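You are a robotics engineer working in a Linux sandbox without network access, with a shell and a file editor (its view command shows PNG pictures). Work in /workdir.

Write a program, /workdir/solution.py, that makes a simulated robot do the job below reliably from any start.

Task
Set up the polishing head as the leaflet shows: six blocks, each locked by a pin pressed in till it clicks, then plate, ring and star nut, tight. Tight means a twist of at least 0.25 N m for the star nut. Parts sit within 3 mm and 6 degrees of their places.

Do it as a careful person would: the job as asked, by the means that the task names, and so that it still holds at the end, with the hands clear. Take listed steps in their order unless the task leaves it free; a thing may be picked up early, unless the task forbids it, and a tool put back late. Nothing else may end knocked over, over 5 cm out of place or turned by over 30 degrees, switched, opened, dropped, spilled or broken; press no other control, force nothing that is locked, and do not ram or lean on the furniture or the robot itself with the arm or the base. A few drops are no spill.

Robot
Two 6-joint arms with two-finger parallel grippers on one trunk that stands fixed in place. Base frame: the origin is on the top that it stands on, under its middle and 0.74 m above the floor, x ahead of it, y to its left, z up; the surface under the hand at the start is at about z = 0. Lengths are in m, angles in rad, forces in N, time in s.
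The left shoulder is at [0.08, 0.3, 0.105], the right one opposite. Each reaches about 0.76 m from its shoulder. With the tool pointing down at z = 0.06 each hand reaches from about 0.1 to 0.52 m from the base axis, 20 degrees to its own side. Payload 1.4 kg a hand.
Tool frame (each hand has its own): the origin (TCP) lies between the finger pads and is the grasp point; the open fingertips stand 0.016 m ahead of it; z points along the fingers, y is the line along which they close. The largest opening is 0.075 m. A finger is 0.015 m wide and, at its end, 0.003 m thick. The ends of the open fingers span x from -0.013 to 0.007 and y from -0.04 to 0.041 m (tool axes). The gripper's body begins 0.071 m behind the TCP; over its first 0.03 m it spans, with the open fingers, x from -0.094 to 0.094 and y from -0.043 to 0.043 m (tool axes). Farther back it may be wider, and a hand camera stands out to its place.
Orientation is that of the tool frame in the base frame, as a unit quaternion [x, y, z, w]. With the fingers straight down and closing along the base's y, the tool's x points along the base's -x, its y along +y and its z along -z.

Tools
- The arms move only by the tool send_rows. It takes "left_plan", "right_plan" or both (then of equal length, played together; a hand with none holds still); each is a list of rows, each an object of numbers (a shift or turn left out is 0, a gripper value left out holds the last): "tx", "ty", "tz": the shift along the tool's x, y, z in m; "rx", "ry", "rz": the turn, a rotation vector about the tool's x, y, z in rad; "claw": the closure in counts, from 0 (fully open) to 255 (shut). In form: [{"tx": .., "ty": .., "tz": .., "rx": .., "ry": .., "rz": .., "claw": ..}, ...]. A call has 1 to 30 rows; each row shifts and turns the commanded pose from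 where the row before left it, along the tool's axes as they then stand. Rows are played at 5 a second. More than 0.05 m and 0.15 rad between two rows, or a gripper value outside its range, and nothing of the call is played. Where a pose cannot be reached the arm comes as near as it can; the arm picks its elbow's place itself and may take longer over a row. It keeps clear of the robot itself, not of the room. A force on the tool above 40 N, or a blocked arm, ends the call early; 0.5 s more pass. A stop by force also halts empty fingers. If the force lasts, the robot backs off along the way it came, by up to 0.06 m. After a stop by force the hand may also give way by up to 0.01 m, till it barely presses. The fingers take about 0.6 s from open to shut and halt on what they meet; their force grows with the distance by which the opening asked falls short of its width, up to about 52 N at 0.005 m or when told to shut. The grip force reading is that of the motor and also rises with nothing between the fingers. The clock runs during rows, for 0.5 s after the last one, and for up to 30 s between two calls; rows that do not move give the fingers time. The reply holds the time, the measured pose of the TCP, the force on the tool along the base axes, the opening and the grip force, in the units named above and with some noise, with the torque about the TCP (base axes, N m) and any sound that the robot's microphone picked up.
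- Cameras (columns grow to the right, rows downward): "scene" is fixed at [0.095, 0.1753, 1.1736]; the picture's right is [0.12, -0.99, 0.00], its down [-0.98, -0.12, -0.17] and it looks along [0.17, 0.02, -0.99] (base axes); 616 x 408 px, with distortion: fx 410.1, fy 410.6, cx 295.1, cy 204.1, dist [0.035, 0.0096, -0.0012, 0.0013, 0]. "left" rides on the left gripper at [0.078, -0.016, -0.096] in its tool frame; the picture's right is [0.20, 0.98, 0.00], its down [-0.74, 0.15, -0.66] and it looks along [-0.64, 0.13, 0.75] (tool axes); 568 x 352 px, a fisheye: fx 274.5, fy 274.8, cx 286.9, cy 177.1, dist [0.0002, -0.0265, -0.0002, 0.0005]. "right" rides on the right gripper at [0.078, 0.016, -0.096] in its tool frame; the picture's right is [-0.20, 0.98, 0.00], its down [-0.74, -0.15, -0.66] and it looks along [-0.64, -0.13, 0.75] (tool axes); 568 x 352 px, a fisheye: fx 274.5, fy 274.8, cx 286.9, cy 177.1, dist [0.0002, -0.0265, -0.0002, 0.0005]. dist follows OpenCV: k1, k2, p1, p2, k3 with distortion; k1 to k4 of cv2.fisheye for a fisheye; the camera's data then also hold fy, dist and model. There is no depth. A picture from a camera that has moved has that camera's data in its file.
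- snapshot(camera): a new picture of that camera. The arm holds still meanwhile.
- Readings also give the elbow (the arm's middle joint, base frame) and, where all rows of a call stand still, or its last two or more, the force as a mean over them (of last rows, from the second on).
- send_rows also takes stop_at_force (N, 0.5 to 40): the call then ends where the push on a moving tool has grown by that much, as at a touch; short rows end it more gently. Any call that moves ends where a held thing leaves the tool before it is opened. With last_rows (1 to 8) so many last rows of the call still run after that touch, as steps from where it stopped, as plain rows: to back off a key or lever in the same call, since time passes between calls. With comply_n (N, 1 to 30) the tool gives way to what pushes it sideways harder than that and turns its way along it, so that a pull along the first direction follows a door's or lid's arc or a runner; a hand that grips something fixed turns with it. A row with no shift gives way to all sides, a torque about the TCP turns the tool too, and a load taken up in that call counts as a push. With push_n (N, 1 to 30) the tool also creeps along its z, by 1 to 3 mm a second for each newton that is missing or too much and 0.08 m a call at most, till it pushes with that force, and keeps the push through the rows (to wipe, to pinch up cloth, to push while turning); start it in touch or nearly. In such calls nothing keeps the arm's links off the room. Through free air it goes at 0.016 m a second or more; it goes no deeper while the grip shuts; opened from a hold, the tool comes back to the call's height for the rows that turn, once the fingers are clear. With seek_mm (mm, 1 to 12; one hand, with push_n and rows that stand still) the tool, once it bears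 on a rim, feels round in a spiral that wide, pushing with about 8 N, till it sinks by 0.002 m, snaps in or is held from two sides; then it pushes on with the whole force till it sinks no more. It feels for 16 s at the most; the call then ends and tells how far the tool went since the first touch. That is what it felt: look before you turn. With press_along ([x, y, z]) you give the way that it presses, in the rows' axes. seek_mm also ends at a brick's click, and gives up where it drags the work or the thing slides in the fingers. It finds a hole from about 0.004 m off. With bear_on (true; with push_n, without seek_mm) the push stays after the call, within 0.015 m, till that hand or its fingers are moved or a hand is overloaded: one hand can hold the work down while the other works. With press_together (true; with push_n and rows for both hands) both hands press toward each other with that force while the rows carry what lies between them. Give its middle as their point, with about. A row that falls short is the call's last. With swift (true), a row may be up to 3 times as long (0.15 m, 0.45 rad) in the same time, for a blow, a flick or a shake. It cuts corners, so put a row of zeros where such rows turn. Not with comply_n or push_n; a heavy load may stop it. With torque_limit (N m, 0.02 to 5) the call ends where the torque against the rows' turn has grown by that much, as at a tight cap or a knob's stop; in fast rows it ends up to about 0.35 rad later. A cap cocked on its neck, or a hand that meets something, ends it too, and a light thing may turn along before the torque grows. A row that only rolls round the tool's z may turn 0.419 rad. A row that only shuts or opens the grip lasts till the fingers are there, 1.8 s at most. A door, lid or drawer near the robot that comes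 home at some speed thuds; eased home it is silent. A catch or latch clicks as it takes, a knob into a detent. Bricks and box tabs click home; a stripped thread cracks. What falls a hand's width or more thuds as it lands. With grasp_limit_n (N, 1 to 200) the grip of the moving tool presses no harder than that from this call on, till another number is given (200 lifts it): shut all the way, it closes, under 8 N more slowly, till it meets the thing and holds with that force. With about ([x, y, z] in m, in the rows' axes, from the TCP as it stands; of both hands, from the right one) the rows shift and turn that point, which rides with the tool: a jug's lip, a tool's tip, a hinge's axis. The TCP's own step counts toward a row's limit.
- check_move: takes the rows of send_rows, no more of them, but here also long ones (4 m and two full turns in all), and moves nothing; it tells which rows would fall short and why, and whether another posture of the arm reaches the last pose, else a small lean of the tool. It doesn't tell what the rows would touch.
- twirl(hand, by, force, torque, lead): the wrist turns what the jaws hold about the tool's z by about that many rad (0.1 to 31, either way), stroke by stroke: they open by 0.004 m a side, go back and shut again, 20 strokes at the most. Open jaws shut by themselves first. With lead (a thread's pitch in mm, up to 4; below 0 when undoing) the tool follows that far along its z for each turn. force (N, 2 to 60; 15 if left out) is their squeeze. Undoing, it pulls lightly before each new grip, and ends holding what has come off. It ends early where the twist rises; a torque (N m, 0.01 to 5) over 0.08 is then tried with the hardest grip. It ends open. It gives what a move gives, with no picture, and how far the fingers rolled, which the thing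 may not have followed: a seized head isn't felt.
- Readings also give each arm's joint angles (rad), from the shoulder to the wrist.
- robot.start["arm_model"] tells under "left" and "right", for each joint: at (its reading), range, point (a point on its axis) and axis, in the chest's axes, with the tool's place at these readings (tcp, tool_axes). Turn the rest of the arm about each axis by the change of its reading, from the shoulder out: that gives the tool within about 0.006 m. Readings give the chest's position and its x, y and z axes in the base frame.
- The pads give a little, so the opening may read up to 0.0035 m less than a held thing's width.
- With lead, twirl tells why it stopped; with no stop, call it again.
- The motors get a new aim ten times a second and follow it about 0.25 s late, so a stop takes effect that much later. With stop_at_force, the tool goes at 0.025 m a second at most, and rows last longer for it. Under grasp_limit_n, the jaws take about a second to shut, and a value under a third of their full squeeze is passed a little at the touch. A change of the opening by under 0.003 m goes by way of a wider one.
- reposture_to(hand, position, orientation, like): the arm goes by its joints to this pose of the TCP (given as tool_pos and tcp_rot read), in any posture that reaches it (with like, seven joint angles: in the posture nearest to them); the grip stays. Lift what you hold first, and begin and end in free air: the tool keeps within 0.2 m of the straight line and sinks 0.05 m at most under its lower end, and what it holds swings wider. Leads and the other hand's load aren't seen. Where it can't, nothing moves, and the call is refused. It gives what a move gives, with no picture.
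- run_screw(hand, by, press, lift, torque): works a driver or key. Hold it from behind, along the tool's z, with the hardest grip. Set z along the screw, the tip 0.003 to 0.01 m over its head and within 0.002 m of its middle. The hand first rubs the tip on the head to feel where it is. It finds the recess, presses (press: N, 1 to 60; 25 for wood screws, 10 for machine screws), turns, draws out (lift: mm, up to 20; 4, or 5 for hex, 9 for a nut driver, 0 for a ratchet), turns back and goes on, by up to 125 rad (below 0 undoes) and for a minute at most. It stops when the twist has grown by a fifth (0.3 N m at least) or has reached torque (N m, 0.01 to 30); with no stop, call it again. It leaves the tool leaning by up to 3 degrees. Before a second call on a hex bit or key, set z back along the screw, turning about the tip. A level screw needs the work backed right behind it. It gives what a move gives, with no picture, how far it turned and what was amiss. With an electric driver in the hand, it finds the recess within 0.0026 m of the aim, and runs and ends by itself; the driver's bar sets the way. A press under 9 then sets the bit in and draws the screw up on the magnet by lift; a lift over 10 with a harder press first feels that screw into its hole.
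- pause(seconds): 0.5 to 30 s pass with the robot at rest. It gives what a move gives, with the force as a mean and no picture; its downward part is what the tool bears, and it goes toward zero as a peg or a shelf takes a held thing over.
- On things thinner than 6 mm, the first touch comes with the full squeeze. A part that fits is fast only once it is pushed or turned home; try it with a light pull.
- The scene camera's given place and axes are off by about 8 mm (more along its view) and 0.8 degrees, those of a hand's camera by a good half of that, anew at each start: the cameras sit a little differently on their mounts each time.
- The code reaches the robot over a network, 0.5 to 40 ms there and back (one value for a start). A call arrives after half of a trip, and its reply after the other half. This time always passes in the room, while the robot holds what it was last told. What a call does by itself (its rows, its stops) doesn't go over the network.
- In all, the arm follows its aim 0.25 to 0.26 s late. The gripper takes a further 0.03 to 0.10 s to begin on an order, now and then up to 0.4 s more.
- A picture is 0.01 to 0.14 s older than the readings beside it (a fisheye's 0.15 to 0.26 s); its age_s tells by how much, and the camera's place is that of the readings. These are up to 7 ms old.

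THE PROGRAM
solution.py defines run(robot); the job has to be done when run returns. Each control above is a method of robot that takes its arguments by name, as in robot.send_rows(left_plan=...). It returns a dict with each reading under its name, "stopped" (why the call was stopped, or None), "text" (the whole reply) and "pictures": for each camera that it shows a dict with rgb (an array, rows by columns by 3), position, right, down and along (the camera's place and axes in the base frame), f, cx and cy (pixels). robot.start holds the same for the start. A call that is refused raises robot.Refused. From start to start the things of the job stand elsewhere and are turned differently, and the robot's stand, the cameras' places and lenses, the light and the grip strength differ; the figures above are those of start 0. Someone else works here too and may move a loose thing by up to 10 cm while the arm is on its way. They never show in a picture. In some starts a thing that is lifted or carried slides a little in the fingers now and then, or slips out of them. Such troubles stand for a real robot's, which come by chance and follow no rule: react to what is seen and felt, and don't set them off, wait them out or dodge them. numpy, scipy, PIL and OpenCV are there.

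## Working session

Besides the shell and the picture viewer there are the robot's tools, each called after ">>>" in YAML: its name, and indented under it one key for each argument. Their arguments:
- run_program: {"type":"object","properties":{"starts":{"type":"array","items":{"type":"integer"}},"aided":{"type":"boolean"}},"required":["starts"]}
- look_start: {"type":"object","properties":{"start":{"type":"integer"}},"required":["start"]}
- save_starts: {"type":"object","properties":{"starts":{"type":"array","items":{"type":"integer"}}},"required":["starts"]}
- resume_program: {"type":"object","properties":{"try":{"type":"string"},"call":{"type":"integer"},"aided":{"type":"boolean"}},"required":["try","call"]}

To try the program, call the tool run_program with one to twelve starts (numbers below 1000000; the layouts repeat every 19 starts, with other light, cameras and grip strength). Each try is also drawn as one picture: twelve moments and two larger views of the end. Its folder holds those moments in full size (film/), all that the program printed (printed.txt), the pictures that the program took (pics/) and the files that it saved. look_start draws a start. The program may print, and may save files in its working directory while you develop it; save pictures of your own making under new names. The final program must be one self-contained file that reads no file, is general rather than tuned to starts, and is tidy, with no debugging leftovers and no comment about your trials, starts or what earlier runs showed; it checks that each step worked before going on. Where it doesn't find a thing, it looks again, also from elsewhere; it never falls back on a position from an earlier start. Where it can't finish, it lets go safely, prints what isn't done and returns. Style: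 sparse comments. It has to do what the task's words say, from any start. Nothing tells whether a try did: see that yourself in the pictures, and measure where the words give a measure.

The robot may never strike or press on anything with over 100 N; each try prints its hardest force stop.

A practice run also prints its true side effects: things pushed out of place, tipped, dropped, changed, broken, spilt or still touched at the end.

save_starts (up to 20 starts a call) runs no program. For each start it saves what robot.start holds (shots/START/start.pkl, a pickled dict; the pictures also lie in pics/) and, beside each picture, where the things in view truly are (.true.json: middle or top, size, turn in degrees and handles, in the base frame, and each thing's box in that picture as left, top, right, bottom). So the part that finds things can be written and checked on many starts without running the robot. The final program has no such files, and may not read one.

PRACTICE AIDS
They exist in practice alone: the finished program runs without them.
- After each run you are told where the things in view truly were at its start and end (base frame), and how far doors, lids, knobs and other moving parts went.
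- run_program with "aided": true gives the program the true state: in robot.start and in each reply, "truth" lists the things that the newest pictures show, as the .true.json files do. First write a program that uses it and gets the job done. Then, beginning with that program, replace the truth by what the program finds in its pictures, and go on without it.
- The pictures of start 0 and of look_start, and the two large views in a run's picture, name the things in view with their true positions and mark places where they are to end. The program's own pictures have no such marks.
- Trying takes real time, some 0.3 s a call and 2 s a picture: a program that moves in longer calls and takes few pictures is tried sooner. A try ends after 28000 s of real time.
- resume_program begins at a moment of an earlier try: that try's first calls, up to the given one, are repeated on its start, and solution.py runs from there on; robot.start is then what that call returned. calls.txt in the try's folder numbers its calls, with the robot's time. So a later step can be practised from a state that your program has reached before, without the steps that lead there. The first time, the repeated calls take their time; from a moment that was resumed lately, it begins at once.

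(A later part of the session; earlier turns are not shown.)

View /workdir/v/m0.png

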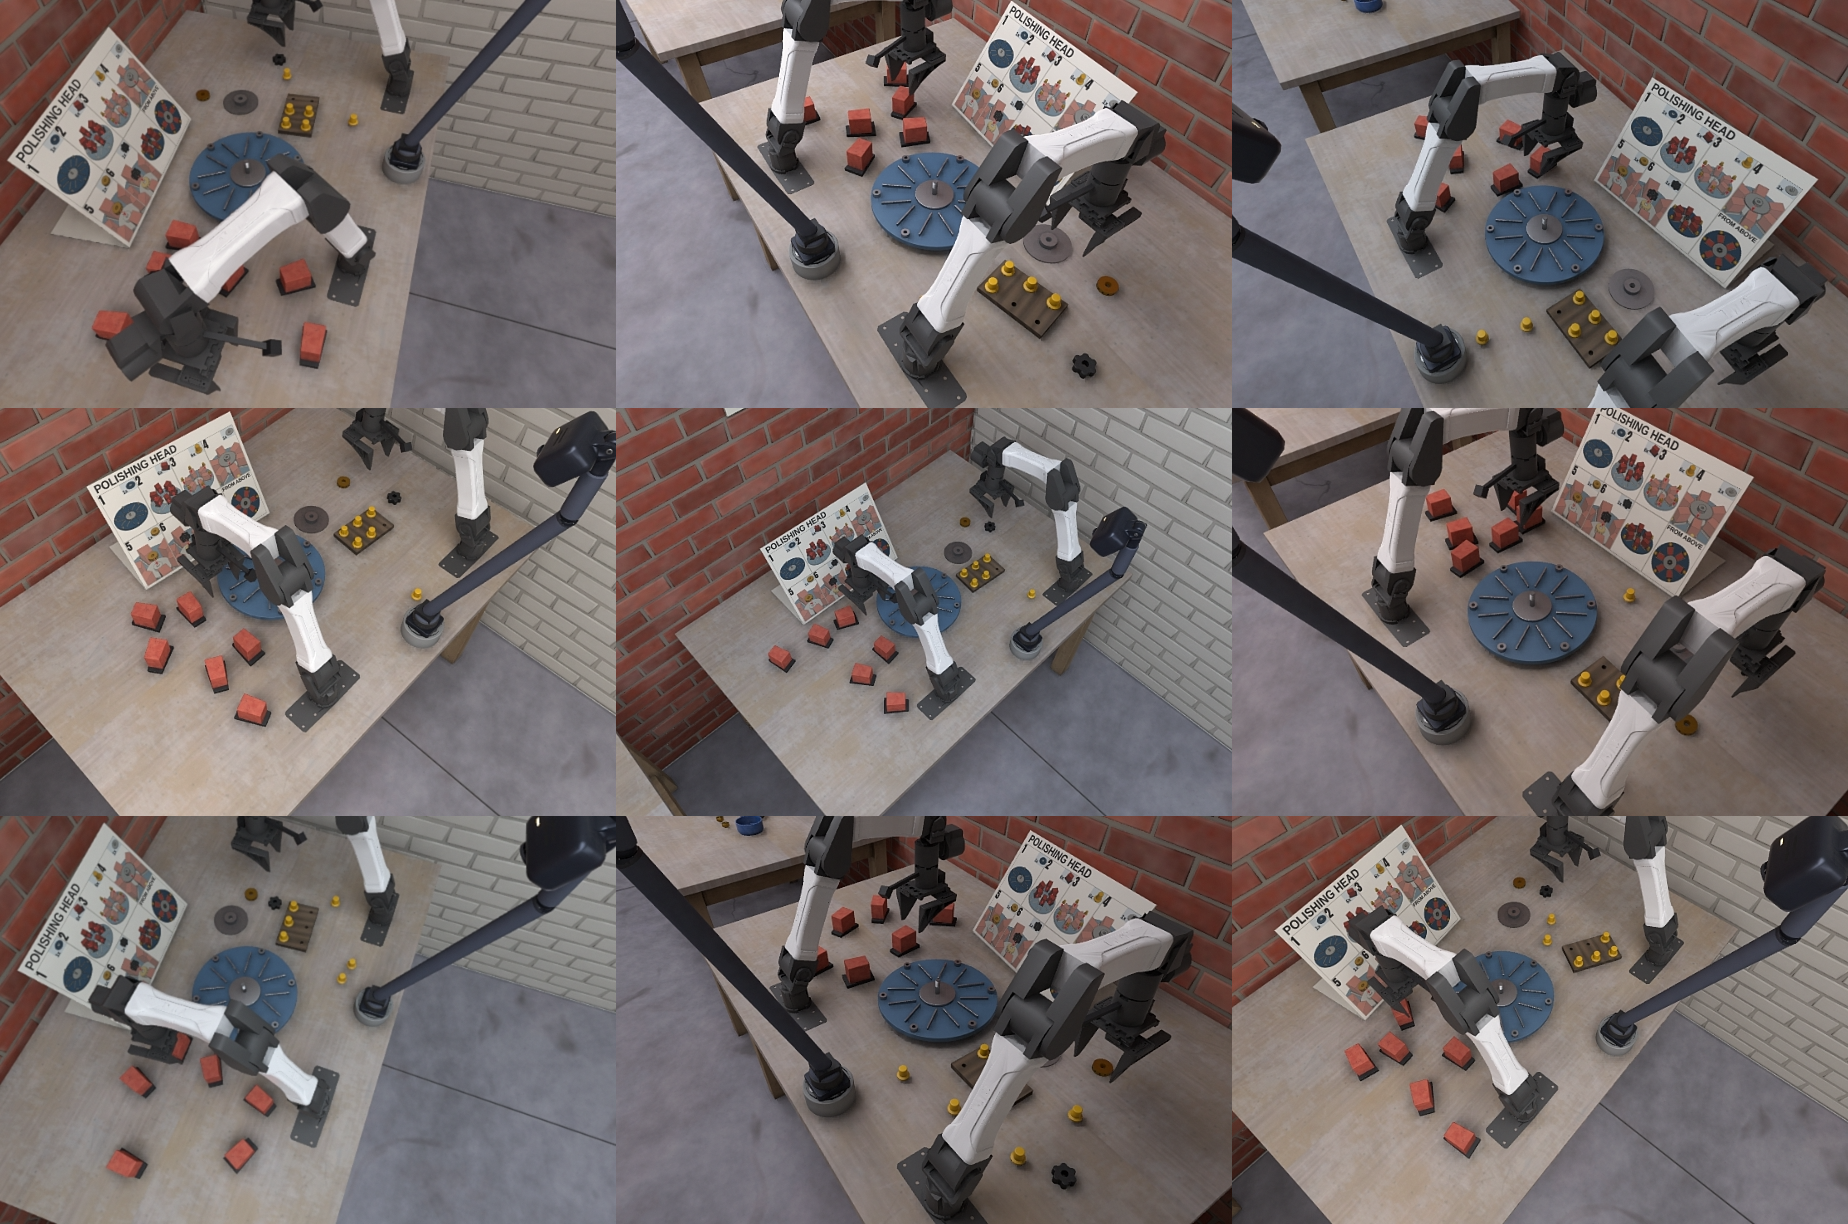

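View /workdir/v/m1.png

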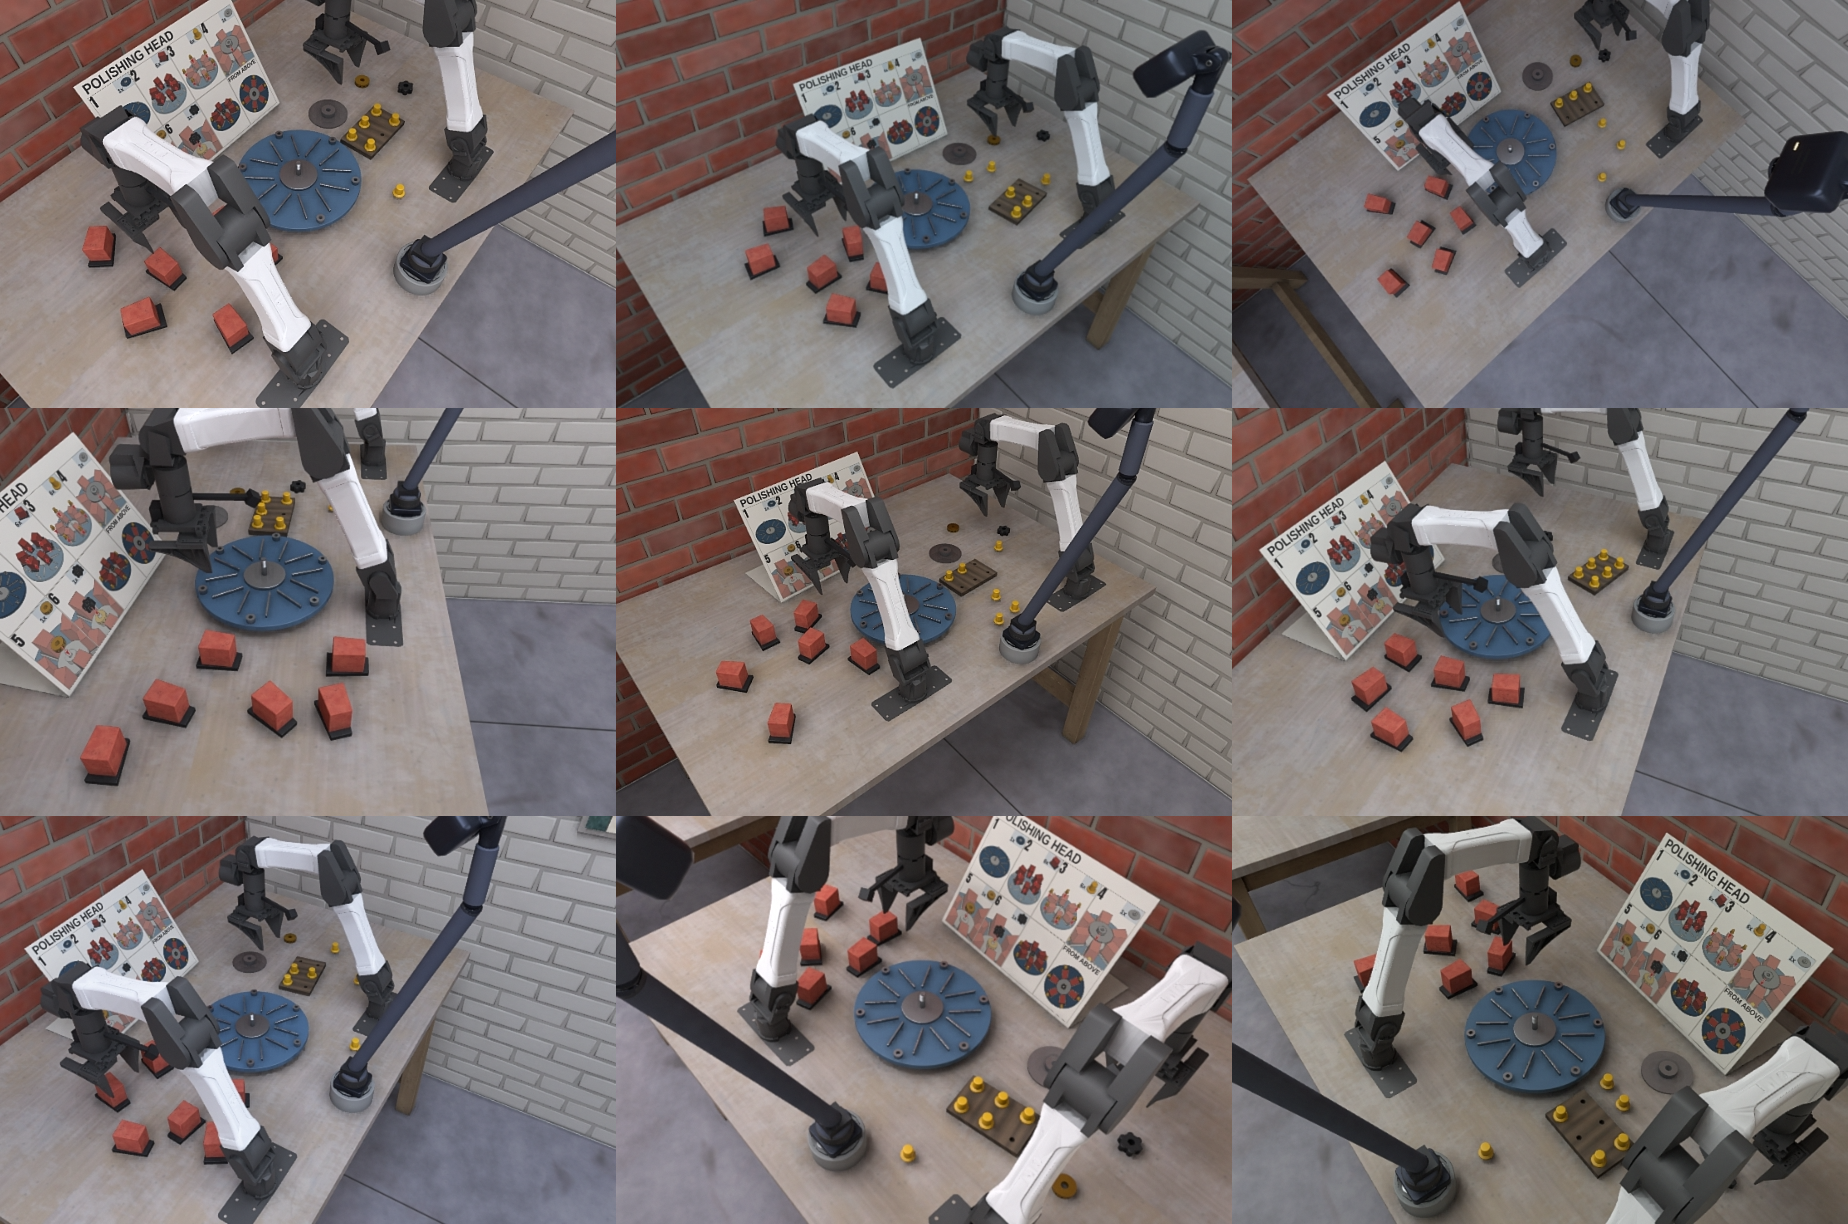

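>>> look_start:
  start: 18

```text
t: 0.0
left_tool_pos: [0.3981, 0.2941, 0.1171]
left_tcp_rot: [-0.003, 1.0, -0.007, -0.001]
left_ft_force: [-1.0, -0.1, 0.0]
left_torque: [-0.04, -0.06, 0.01]
left_grip_width: 0.0749
left_grip_force: 0.2
left_joint angles: [0.009, 0.431, 0.0, 1.33, 1.382, 1.557, 0.014]
left_elbow: [0.1903, 0.2976, 0.3459]
right_tool_pos: [0.3974, -0.2942, 0.1248]
right_tcp_rot: [0.003, 1.0, 0.006, -0.005]
right_ft_force: [0.1, 0.2, -0.7]
right_torque: [0.03, 0.0, -0.01]
right_grip_width: 0.0749
right_grip_force: 0.2
right_joint angles: [0.009, 0.44, 0.0, 1.288, 1.424, 1.559, 0.014]
right_elbow: [0.1924, -0.301, 0.3424]
chest position: [-0.0001, -0.0, 0.105]
chest axes: [[1.0, 0.0, 0.0], [0.0, 1.0, 0.0], [0.0, 0.0, 1.0]]
pictures: runs/002_start18/pics/000_scene.png, runs/002_start18/pics/000_right.png, runs/002_start18/pics/000_left.png
```

```bash
cd /workdir; python3 -c "
import cv2, numpy as np
im=cv2.imread('runs/002_start18/pics/000_scene.png')
cv2.imwrite('v/a.png',cv2.resize(im,None,fx=2.5,fy=2.5,interpolation=cv2.INTER_CUBIC))
"; ls -R runs
```

```text
runs:
002_start18

runs/002_start18:
pics

runs/002_start18/pics:
000_left.json
000_left.png
000_right.json
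000_right.png
000_scene.json
000_scene.png
```

View /workdir/v/a.png

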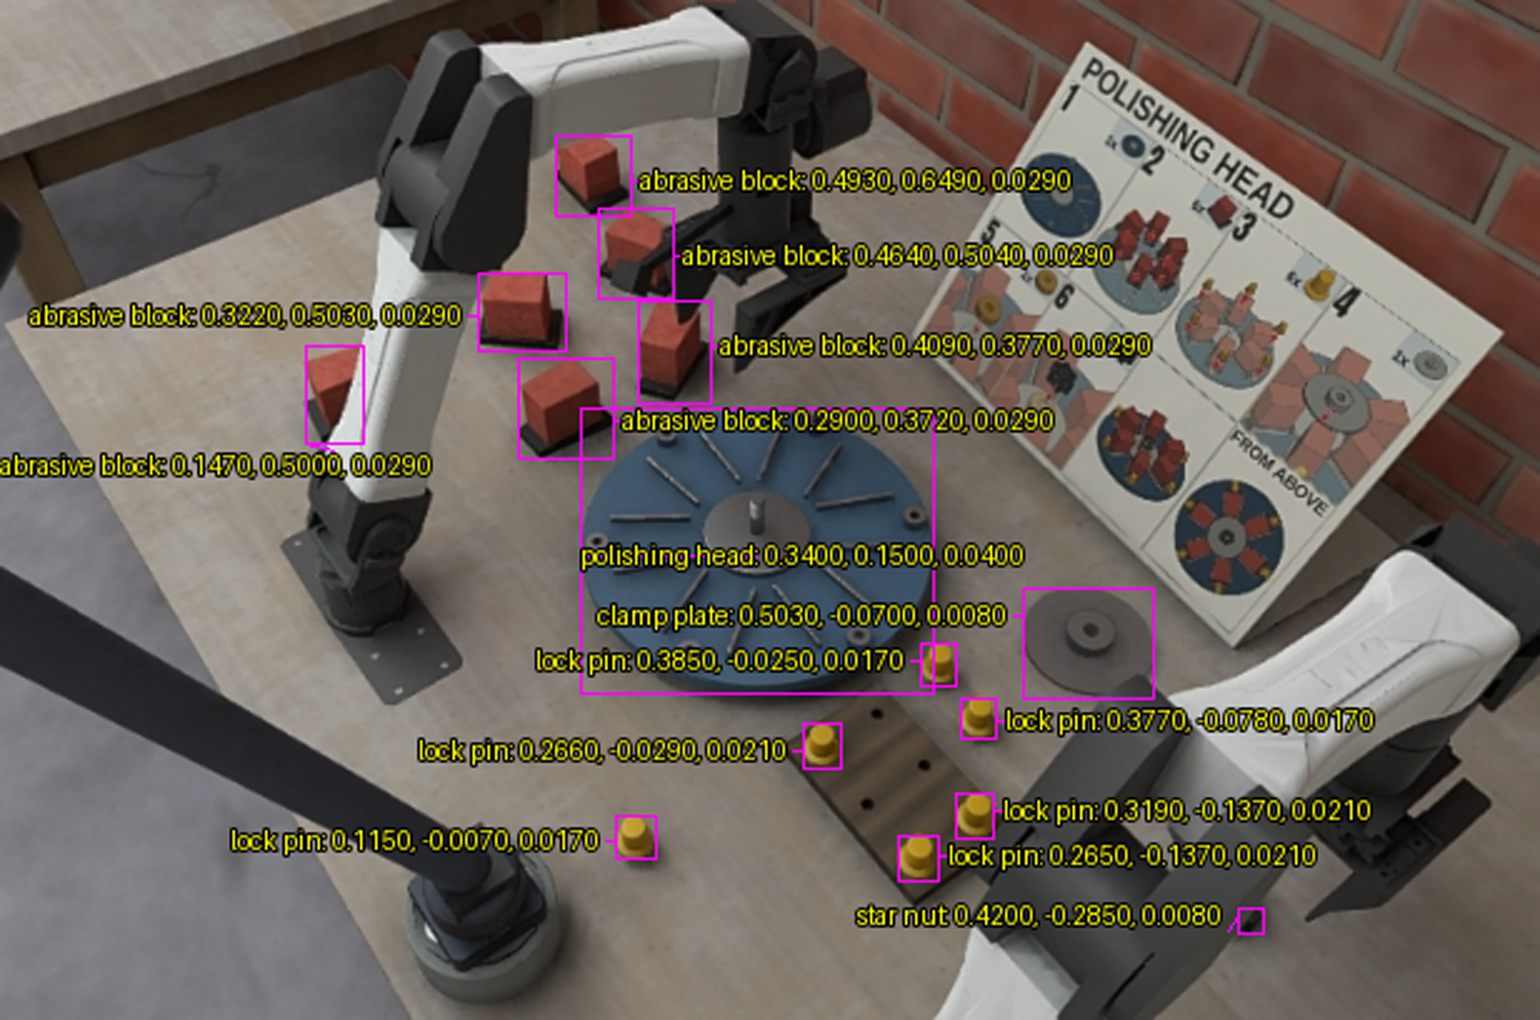

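```bash
mkdir -p /workdir/dev; cd /workdir; cat > dev/base0.py <<'EOF'
import numpy as np, cv2, pickle, time
from scipy.spatial.transform import Rotation as Rot
np.set_printoptions(precision=4, suppress=True, linewidth=160)
DOWN = np.diag([-1.0, 1.0, -1.0])
def rot(v): return cv2.Rodrigues(np.asarray(v, float))[0]
def rotvec(R): return Rot.from_matrix(R).as_rotvec()
def frame(R, p):
    T = np.eye(4); T[:3, :3] = R; T[:3, 3] = p; return T
def inv(T): return frame(T[:3, :3].T, -T[:3, :3].T @ T[:3, 3])
def tool(p, yaw, tilt=0.0): return frame(rot([0, 0, yaw]) @ rot([0, -tilt, 0]) @ DOWN, p)
def pose(r, s): return frame(Rot.from_quat(r[s + '_tcp_rot']).as_matrix(), r[s + '_tool_pos'])
def rows_between(A, B, step=0.03, turn=0.12):
    d = B[:3, 3] - A[:3, 3]; w = rotvec(A[:3, :3].T @ B[:3, :3])
    n = max(1, int(np.ceil(max(np.linalg.norm(d) / step, np.linalg.norm(w) / turn))))
    rows = []
    for i in range(n):
        R = A[:3, :3] @ rot(w * i / n)
        t = R.T @ d / n
        rows.append(dict(zip(('tx', 'ty', 'tz', 'rx', 'ry', 'rz'), map(float, np.r_[t, w / n]))))
    return rows
LOG = []
class Dev:
    def __init__(s, robot):
        s.robot = robot; s.r = robot.start; s.cmd = {h: pose(s.r, h) for h in ('left', 'right')}
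        LOG.append(('start', {}, robot.start))
    def call(s, name, **kw):
        t = time.time()
        r = getattr(s.robot, name)(**kw); LOG.append((name, kw, r))
        if 'left_tool_pos' in r: s.r = r
        return r
    def go(s, h, T, step=0.03, **kw):
        rows = rows_between(s.cmd[h], T, step)
        for i in range(0, len(rows), 30):
            r = s.call('send_rows', **{h + '_plan': rows[i:i + 30]}, **kw)
        s.cmd[h] = T
        P = pose(r, h)
        print(h, 't', r['t'], 'to', T[:3, 3], 'err mm', (P[:3, 3] - T[:3, 3]) * 1000, 'deg', np.degrees(rotvec(P[:3, :3] @ T[:3, :3].T)).round(2), 'F', r[h + '_ft_force'], r['stopped'], list(r.get('pictures', {})))
        return r
    def snap(s, c): return s.call('snapshot', camera=c)
    def save(s): pickle.dump(LOG, open('log.pkl', 'wb'))
EOF
cat > dev/e1.py <<'EOF'
def run(robot):
    import os; print(os.getcwd(), os.cpu_count())
    d = Dev(robot)
    r = d.go('left', tool([0.36, 0.29, 0.2], 0, 0.3)); print(r['text']); print(r.keys())
    r = d.snap('left'); print(r['text']); print(r.keys())
    d.go('left', tool([0.42, 0.22, 0.2], 0, 0.7)); d.snap('left')
    d.go('left', tool([0.42, 0.12, 0.2], 0, 0.7)); d.snap('left')
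    d.go('left', tool([0.30, 0.17, 0.17], -0.5, 0.0)); d.snap('left')
    d.go('left', tool([0.27, 0.19, 0.11], -0.5, 0.0)); d.snap('left')
    d.go('left', tool([0.25, 0.21, 0.07], -0.5, 0.3)); d.snap('left')
    d.go('left', tool([0.25, 0.25, 0.15], -0.2, 0.0))
    d.go('left', tool([0.27, 0.38, 0.11], 0.2, 0.0)); d.snap('left')
    d.go('left', tool([0.29, 0.38, 0.10], 1.57, 0.0)); d.snap('left')
    d.go('right', tool([0.28, -0.14, 0.12], 0.6, 0.0)); d.snap('right')
    d.go('right', tool([0.35, -0.1, 0.07], 0.8, 0.3)); d.snap('right')
    d.go('right', tool([0.45, -0.1, 0.06], 0.5, 0.3)); d.snap('right')
    d.go('right', tool([0.42, -0.26, 0.06], 0.1, 0.1)); d.snap('right')
    d.snap('scene')
    d.save()
EOF
cat dev/base0.py dev/e1.py > solution.py
```

```text
(no output)
```

>>> run_program:
  starts: [18]
  aided: true

```text
start 18: the program ran to its end; ended at 21 s after 26 calls; force stops 0; side effects: none; picture: runs/003_start18/film.png
truly, at the start (base frame, m): polishing head middle [0.34, 0.15, 0.04], turned -90.0 degrees; abrasive block middle [0.29, 0.372, 0.029], turned 3.0 degrees; abrasive block middle [0.322, 0.503, 0.029], turned -38.0 degrees; abrasive block middle [0.147, 0.5, 0.029], turned 173.0 degrees; abrasive block middle [0.409, 0.377, 0.029], turned 35.0 degrees; abrasive block middle [0.464, 0.504, 0.029], turned 114.0 degrees; abrasive block middle [0.493, 0.649, 0.029], turned -88.0 degrees; clamp plate middle [0.503, -0.07, 0.008], turned -98.0 degrees; water ring middle [0.485, -0.209, 0.006], turned 129.0 degrees; lock pin middle [0.266, -0.029, 0.021], turned -90.0 degrees; lock pin middle [0.115, -0.007, 0.017], turned 131.0 degrees; lock pin middle [0.265, -0.137, 0.021], turned -90.0 degrees;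 lock pin middle [0.385, -0.025, 0.017], turned 174.0 degrees; lock pin middle [0.377, -0.078, 0.017], turned -117.0 degrees; lock pin middle [0.319, -0.137, 0.021], turned -90.0 degrees; star nut middle [0.42, -0.285, 0.008], turned 160.0 degrees
truly, at the end (base frame, m): polishing head middle [0.34, 0.15, 0.04], turned -90.0 degrees; abrasive block middle [0.29, 0.372, 0.029], turned 3.0 degrees; abrasive block middle [0.322, 0.503, 0.029], turned -38.0 degrees; abrasive block middle [0.147, 0.5, 0.029], turned 173.0 degrees; abrasive block middle [0.409, 0.377, 0.029], turned 35.0 degrees; abrasive block middle [0.464, 0.504, 0.029], turned 114.0 degrees; abrasive block middle [0.493, 0.649, 0.029], turned -88.0 degrees; clamp plate middle [0.503, -0.07, 0.008], turned -98.0 degrees; water ring middle [0.485, -0.209, 0.006], turned 129.0 degrees; lock pin middle [0.266, -0.029, 0.021], turned -90.0 degrees; lock pin middle [0.115, -0.007, 0.017], turned 131.0 degrees; lock pin middle [0.265, -0.137, 0.021], turned -90.0 degrees; lock pin middle [0.385, -0.025, 0.017], turned 174.0 degrees; lock pin middle [0.377, -0.078, 0.017], turned -117.0 degrees; lock pin middle [0.319, -0.137, 0.021], turned -90.0 degrees; star nut middle [0.42, -0.285, 0.008], turned 160.0 degrees
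eft_tcp_rot: [0.005, 0.99, -0.004, 0.141]
left_ft_force: [3.4, 1.3, 4.7]
left_torque: [-0.02, 0.0, -0.07]
left_grip_width: 0.0749
left_grip_force: 0.0
left_joint angles: [0.038, 0.047, 0.0, 1.464, 1.346, 1.573, 0.028]
left_elbow: [0.095, 0.302, 0.3689]
right_tool_pos: [0.3974, -0.2939, 0.1247]
right_tcp_rot: [0.003, 1.0, 0.006, -0.005]
right_ft_force: [0.0, 0.0, 0.7]
right_torque: [-0.01, 0.01, 0.0]
right_grip_width: 0.0749
right_grip_force: 0.1
right_joint angles: [0.01, 0.44, 0.0, 1.288, 1.424, 1.559, 0.014]
right_elbow: [0.1924, -0.301, 0.3424]
left joints allow a turn about the tool's z of: [2.094, -2.094]
chest position: [-0.0001, -0.0, 0.105]
chest axes: [[1.0, 0.0, 0.0], [0.0, 1.0, 0.0], [0.0, 0.0, 1.0]]
dict_keys(['stopped', 'text', 't', 'left_tool_pos', 'left_tcp_rot', 'left_ft_force', 'left_torque', 'left_grip_width', 'left_grip_force', 'left_joint angles', 'left_elbow', 'right_tool_pos', 'right_tcp_rot', 'right_ft_force', 'right_torque', 'right_grip_width', 'right_grip_force', 'right_joint angles', 'right_elbow', "left joints allow a turn about the tool's z of", 'chest position', 'chest axes', 'truth', 'pictures'])
taken
dict_keys(['stopped', 'text', 'taken', 'truth', 'pictures'])
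left t 2.8 to [0.42 0.22 0.2 ] err mm [-7.6 -1.3 -9.2] deg [ 0.48  3.74 -1.65] F [4.7, -2.0, 2.6] None []
left t 4.2 to [0.42 0.12 0.2 ] err mm [-2.3 -2.6 -4.2] deg [-0.39 -0.13 -1.61] F [-3.5, 2.4, -3.9] None []
left t 6.3 to [0.3  0.17 0.17] err mm [ 4.4 -2.9  1.5] deg [-0.15 -2.44  1.46] F [-3.1, 1.1, -0.8] None []
left t 7.5 to [0.27 0.19 0.11] err mm [-4.7  3.4  1.1] deg [1.76 1.8  0.38] F [2.3, -2.5, 0.6] None []
left t 8.7 to [0.25 0.21 0.07] err mm [-7.2  6.   2.1] deg [1.86 2.63 0.83] F [0.7, -1.3, 1.5] None []
left t 10.1 to [0.25 0.25 0.15] err mm [ 4.9 -2.2 -4.8] deg [-0.95 -2.56 -1.41] F [-2.9, 0.2, -2.4] None []
left t 11.6 to [0.27 0.38 0.11] err mm [-3.6 -2.8  2.1] deg [0.07 0.47 0.6 ] F [-0.9, -0.7, 0.3] None []
left t 14.6 to [0.29 0.38 0.1 ] err mm [-0.3  1.2  0.1] deg [-0.32  1.13 -2.71] F [4.2, 1.2, 1.7] None []
right t 16.6 to [ 0.28 -0.14  0.12] err mm [-1.1  1.4 -1.7] deg [-0.01  1.2   0.43] F [3.9, 2.4, 1.1] None []
right t 17.9 to [ 0.35 -0.1   0.07] err mm [-4.  -4.2  9.7] deg [-1.08  0.58 -1.26] F [0.0, 1.1, 1.7] None []
right t 19.3 to [ 0.45 -0.1   0.06] err mm [-3.6  2.9  4.7] deg [ 0.69 -1.01  1.92] F [-5.3, -3.0, -2.5] None []
right t 21.1 to [ 0.42 -0.26  0.06] err mm [ 7.6  0.9 -6. ] deg [ 0.53 -0.44  0.27] F [5.7, -0.5, 0.1] None []
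```

```bash
cd /workdir; ls runs/003_start18 runs/003_start18/*/; head -20 runs/003_start18/printed.txt; cat runs/003_start18/calls.txt | cut -c1-200 | head -8
cat > dev/mont.py <<'EOF'
import sys, cv2, numpy as np
def mont(ims, cols, out='/workdir/v/a.png', s=1.0):
    ims=[cv2.imread(i) if isinstance(i,str) else i for i in ims]
    ims=[cv2.resize(i,None,fx=s,fy=s,interpolation=cv2.INTER_CUBIC if s>1 else cv2.INTER_AREA) for i in ims]
    H=max(i.shape[0] for i in ims); W=max(i.shape[1] for i in ims)
    rows=-(-len(ims)//cols); M=np.zeros((H*rows,W*cols,3),np.uint8)
    for k,i in enumerate(ims): M[k//cols*H:k//cols*H+i.shape[0],k%cols*W:k%cols*W+i.shape[1]]=i
    cv2.imwrite(out,M)
if __name__=='__main__':
    mont(sys.argv[3:],int(sys.argv[1]),s=float(sys.argv[2]))
EOF
python3 dev/mont.py 3 1 $(ls runs/003_start18/pics/*.png | grep -v 000_ | grep -v scene)
```

```text
runs/003_start18:
calls.txt
film
film.png
log.pkl
pics
printed.txt
solution.py

runs/003_start18/film/:
00_0s.png
01_0s.png
02_6s.png
03_6s.png
04_12s.png
05_12s.png
06_18s.png
07_18s.png
08_21s.png
09_21s.png
10_21s.png
11_21s.png

runs/003_start18/pics/:
000_left.json
000_left.png
000_right.json
000_right.png
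000_scene.json
000_scene.png
002_left.json
002_left.png
004_left.json
004_left.png
006_left.json
006_left.png
009_left.json
009_left.png
011_left.json
011_left.png
013_left.json
013_left.png
017_left.json
017_left.png
019_left.json
019_left.png
021_right.json
021_right.png
024_right.json
024_right.png
026_right.json
026_right.png
028_right.json
028_right.png
029_scene.json
029_scene.png
/workdir/runs/003_start18 2
left t 1.4 to [0.36 0.29 0.2 ] err mm [-1.8 -2.2  0. ] deg [-0.37  0.98 -0.64] F [3.4, 1.3, 4.7] None []
t: 1.4
left_tool_pos: [0.3582, 0.2878, 0.2]
left_tcp_rot: [0.005, 0.99, -0.004, 0.141]
left_ft_force: [3.4, 1.3, 4.7]
left_torque: [-0.02, 0.0, -0.07]
left_grip_width: 0.0749
left_grip_force: 0.0
left_joint angles: [0.038, 0.047, 0.0, 1.464, 1.346, 1.573, 0.028]
left_elbow: [0.095, 0.302, 0.3689]
right_tool_pos: [0.3974, -0.2939, 0.1247]
right_tcp_rot: [0.003, 1.0, 0.006, -0.005]
right_ft_force: [0.0, 0.0, 0.7]
right_torque: [-0.01, 0.01, 0.0]
right_grip_width: 0.0749
right_grip_force: 0.1
right_joint angles: [0.01, 0.44, 0.0, 1.288, 1.424, 1.559, 0.014]
right_elbow: [0.1924, -0.301, 0.3424]
left joints allow a turn about the tool's z of: [2.094, -2.094]
1 1.4 s send_rows
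2 1.4 s snapshot
3 2.8 s send_rows
4 2.8 s snapshot
5 4.2 s send_rows
6 4.2 s snapshot
7 6.3 s send_rows
8 6.3 s snapshot
```

View /workdir/v/a.png

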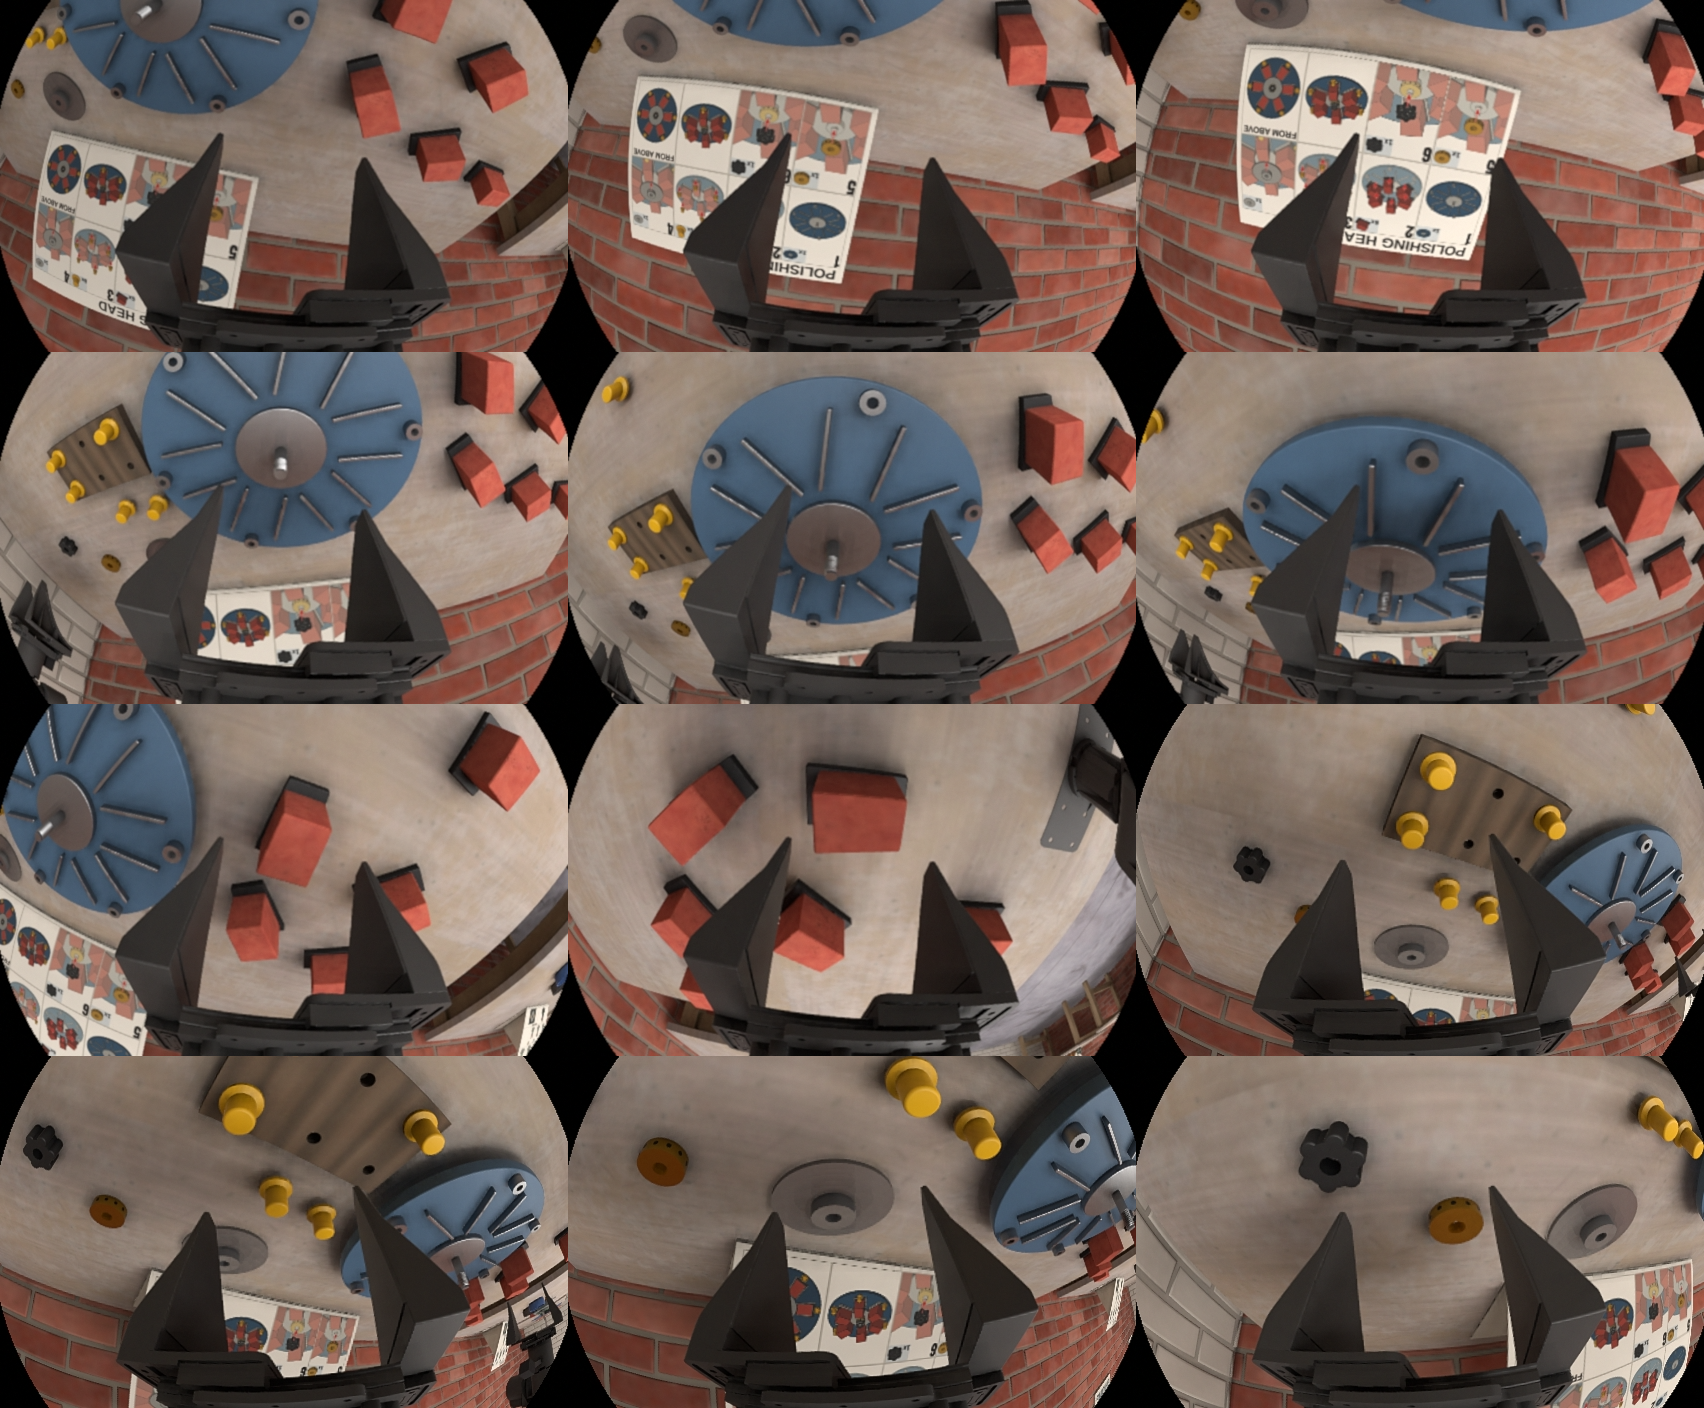

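```bash
cd /workdir; python3 -c "
import cv2, numpy as np,sys
sys.path.insert(0,'dev')
from mont import mont
P='runs/003_start18/pics/'
def c(n,x0,y0,w,h,s): 
    im=cv2.imread(P+n+'.png')[y0:y0+h,x0:x0+w]; return cv2.resize(cv2.rotate(im,cv2.ROTATE_180),None,fx=s,fy=s,interpolation=cv2.INTER_CUBIC)
mont([c('013_left',170,50,240,160,3.5),c('013_left',430,60,138,200,3),c('019_left',60,40,300,160,2.8),c('026_right',290,0,240,160,3.5),c('028_right',140,40,240,160,3.5),c('006_left',90,35,300,170,2.8)],2)
"
```

```text
(no output)
```

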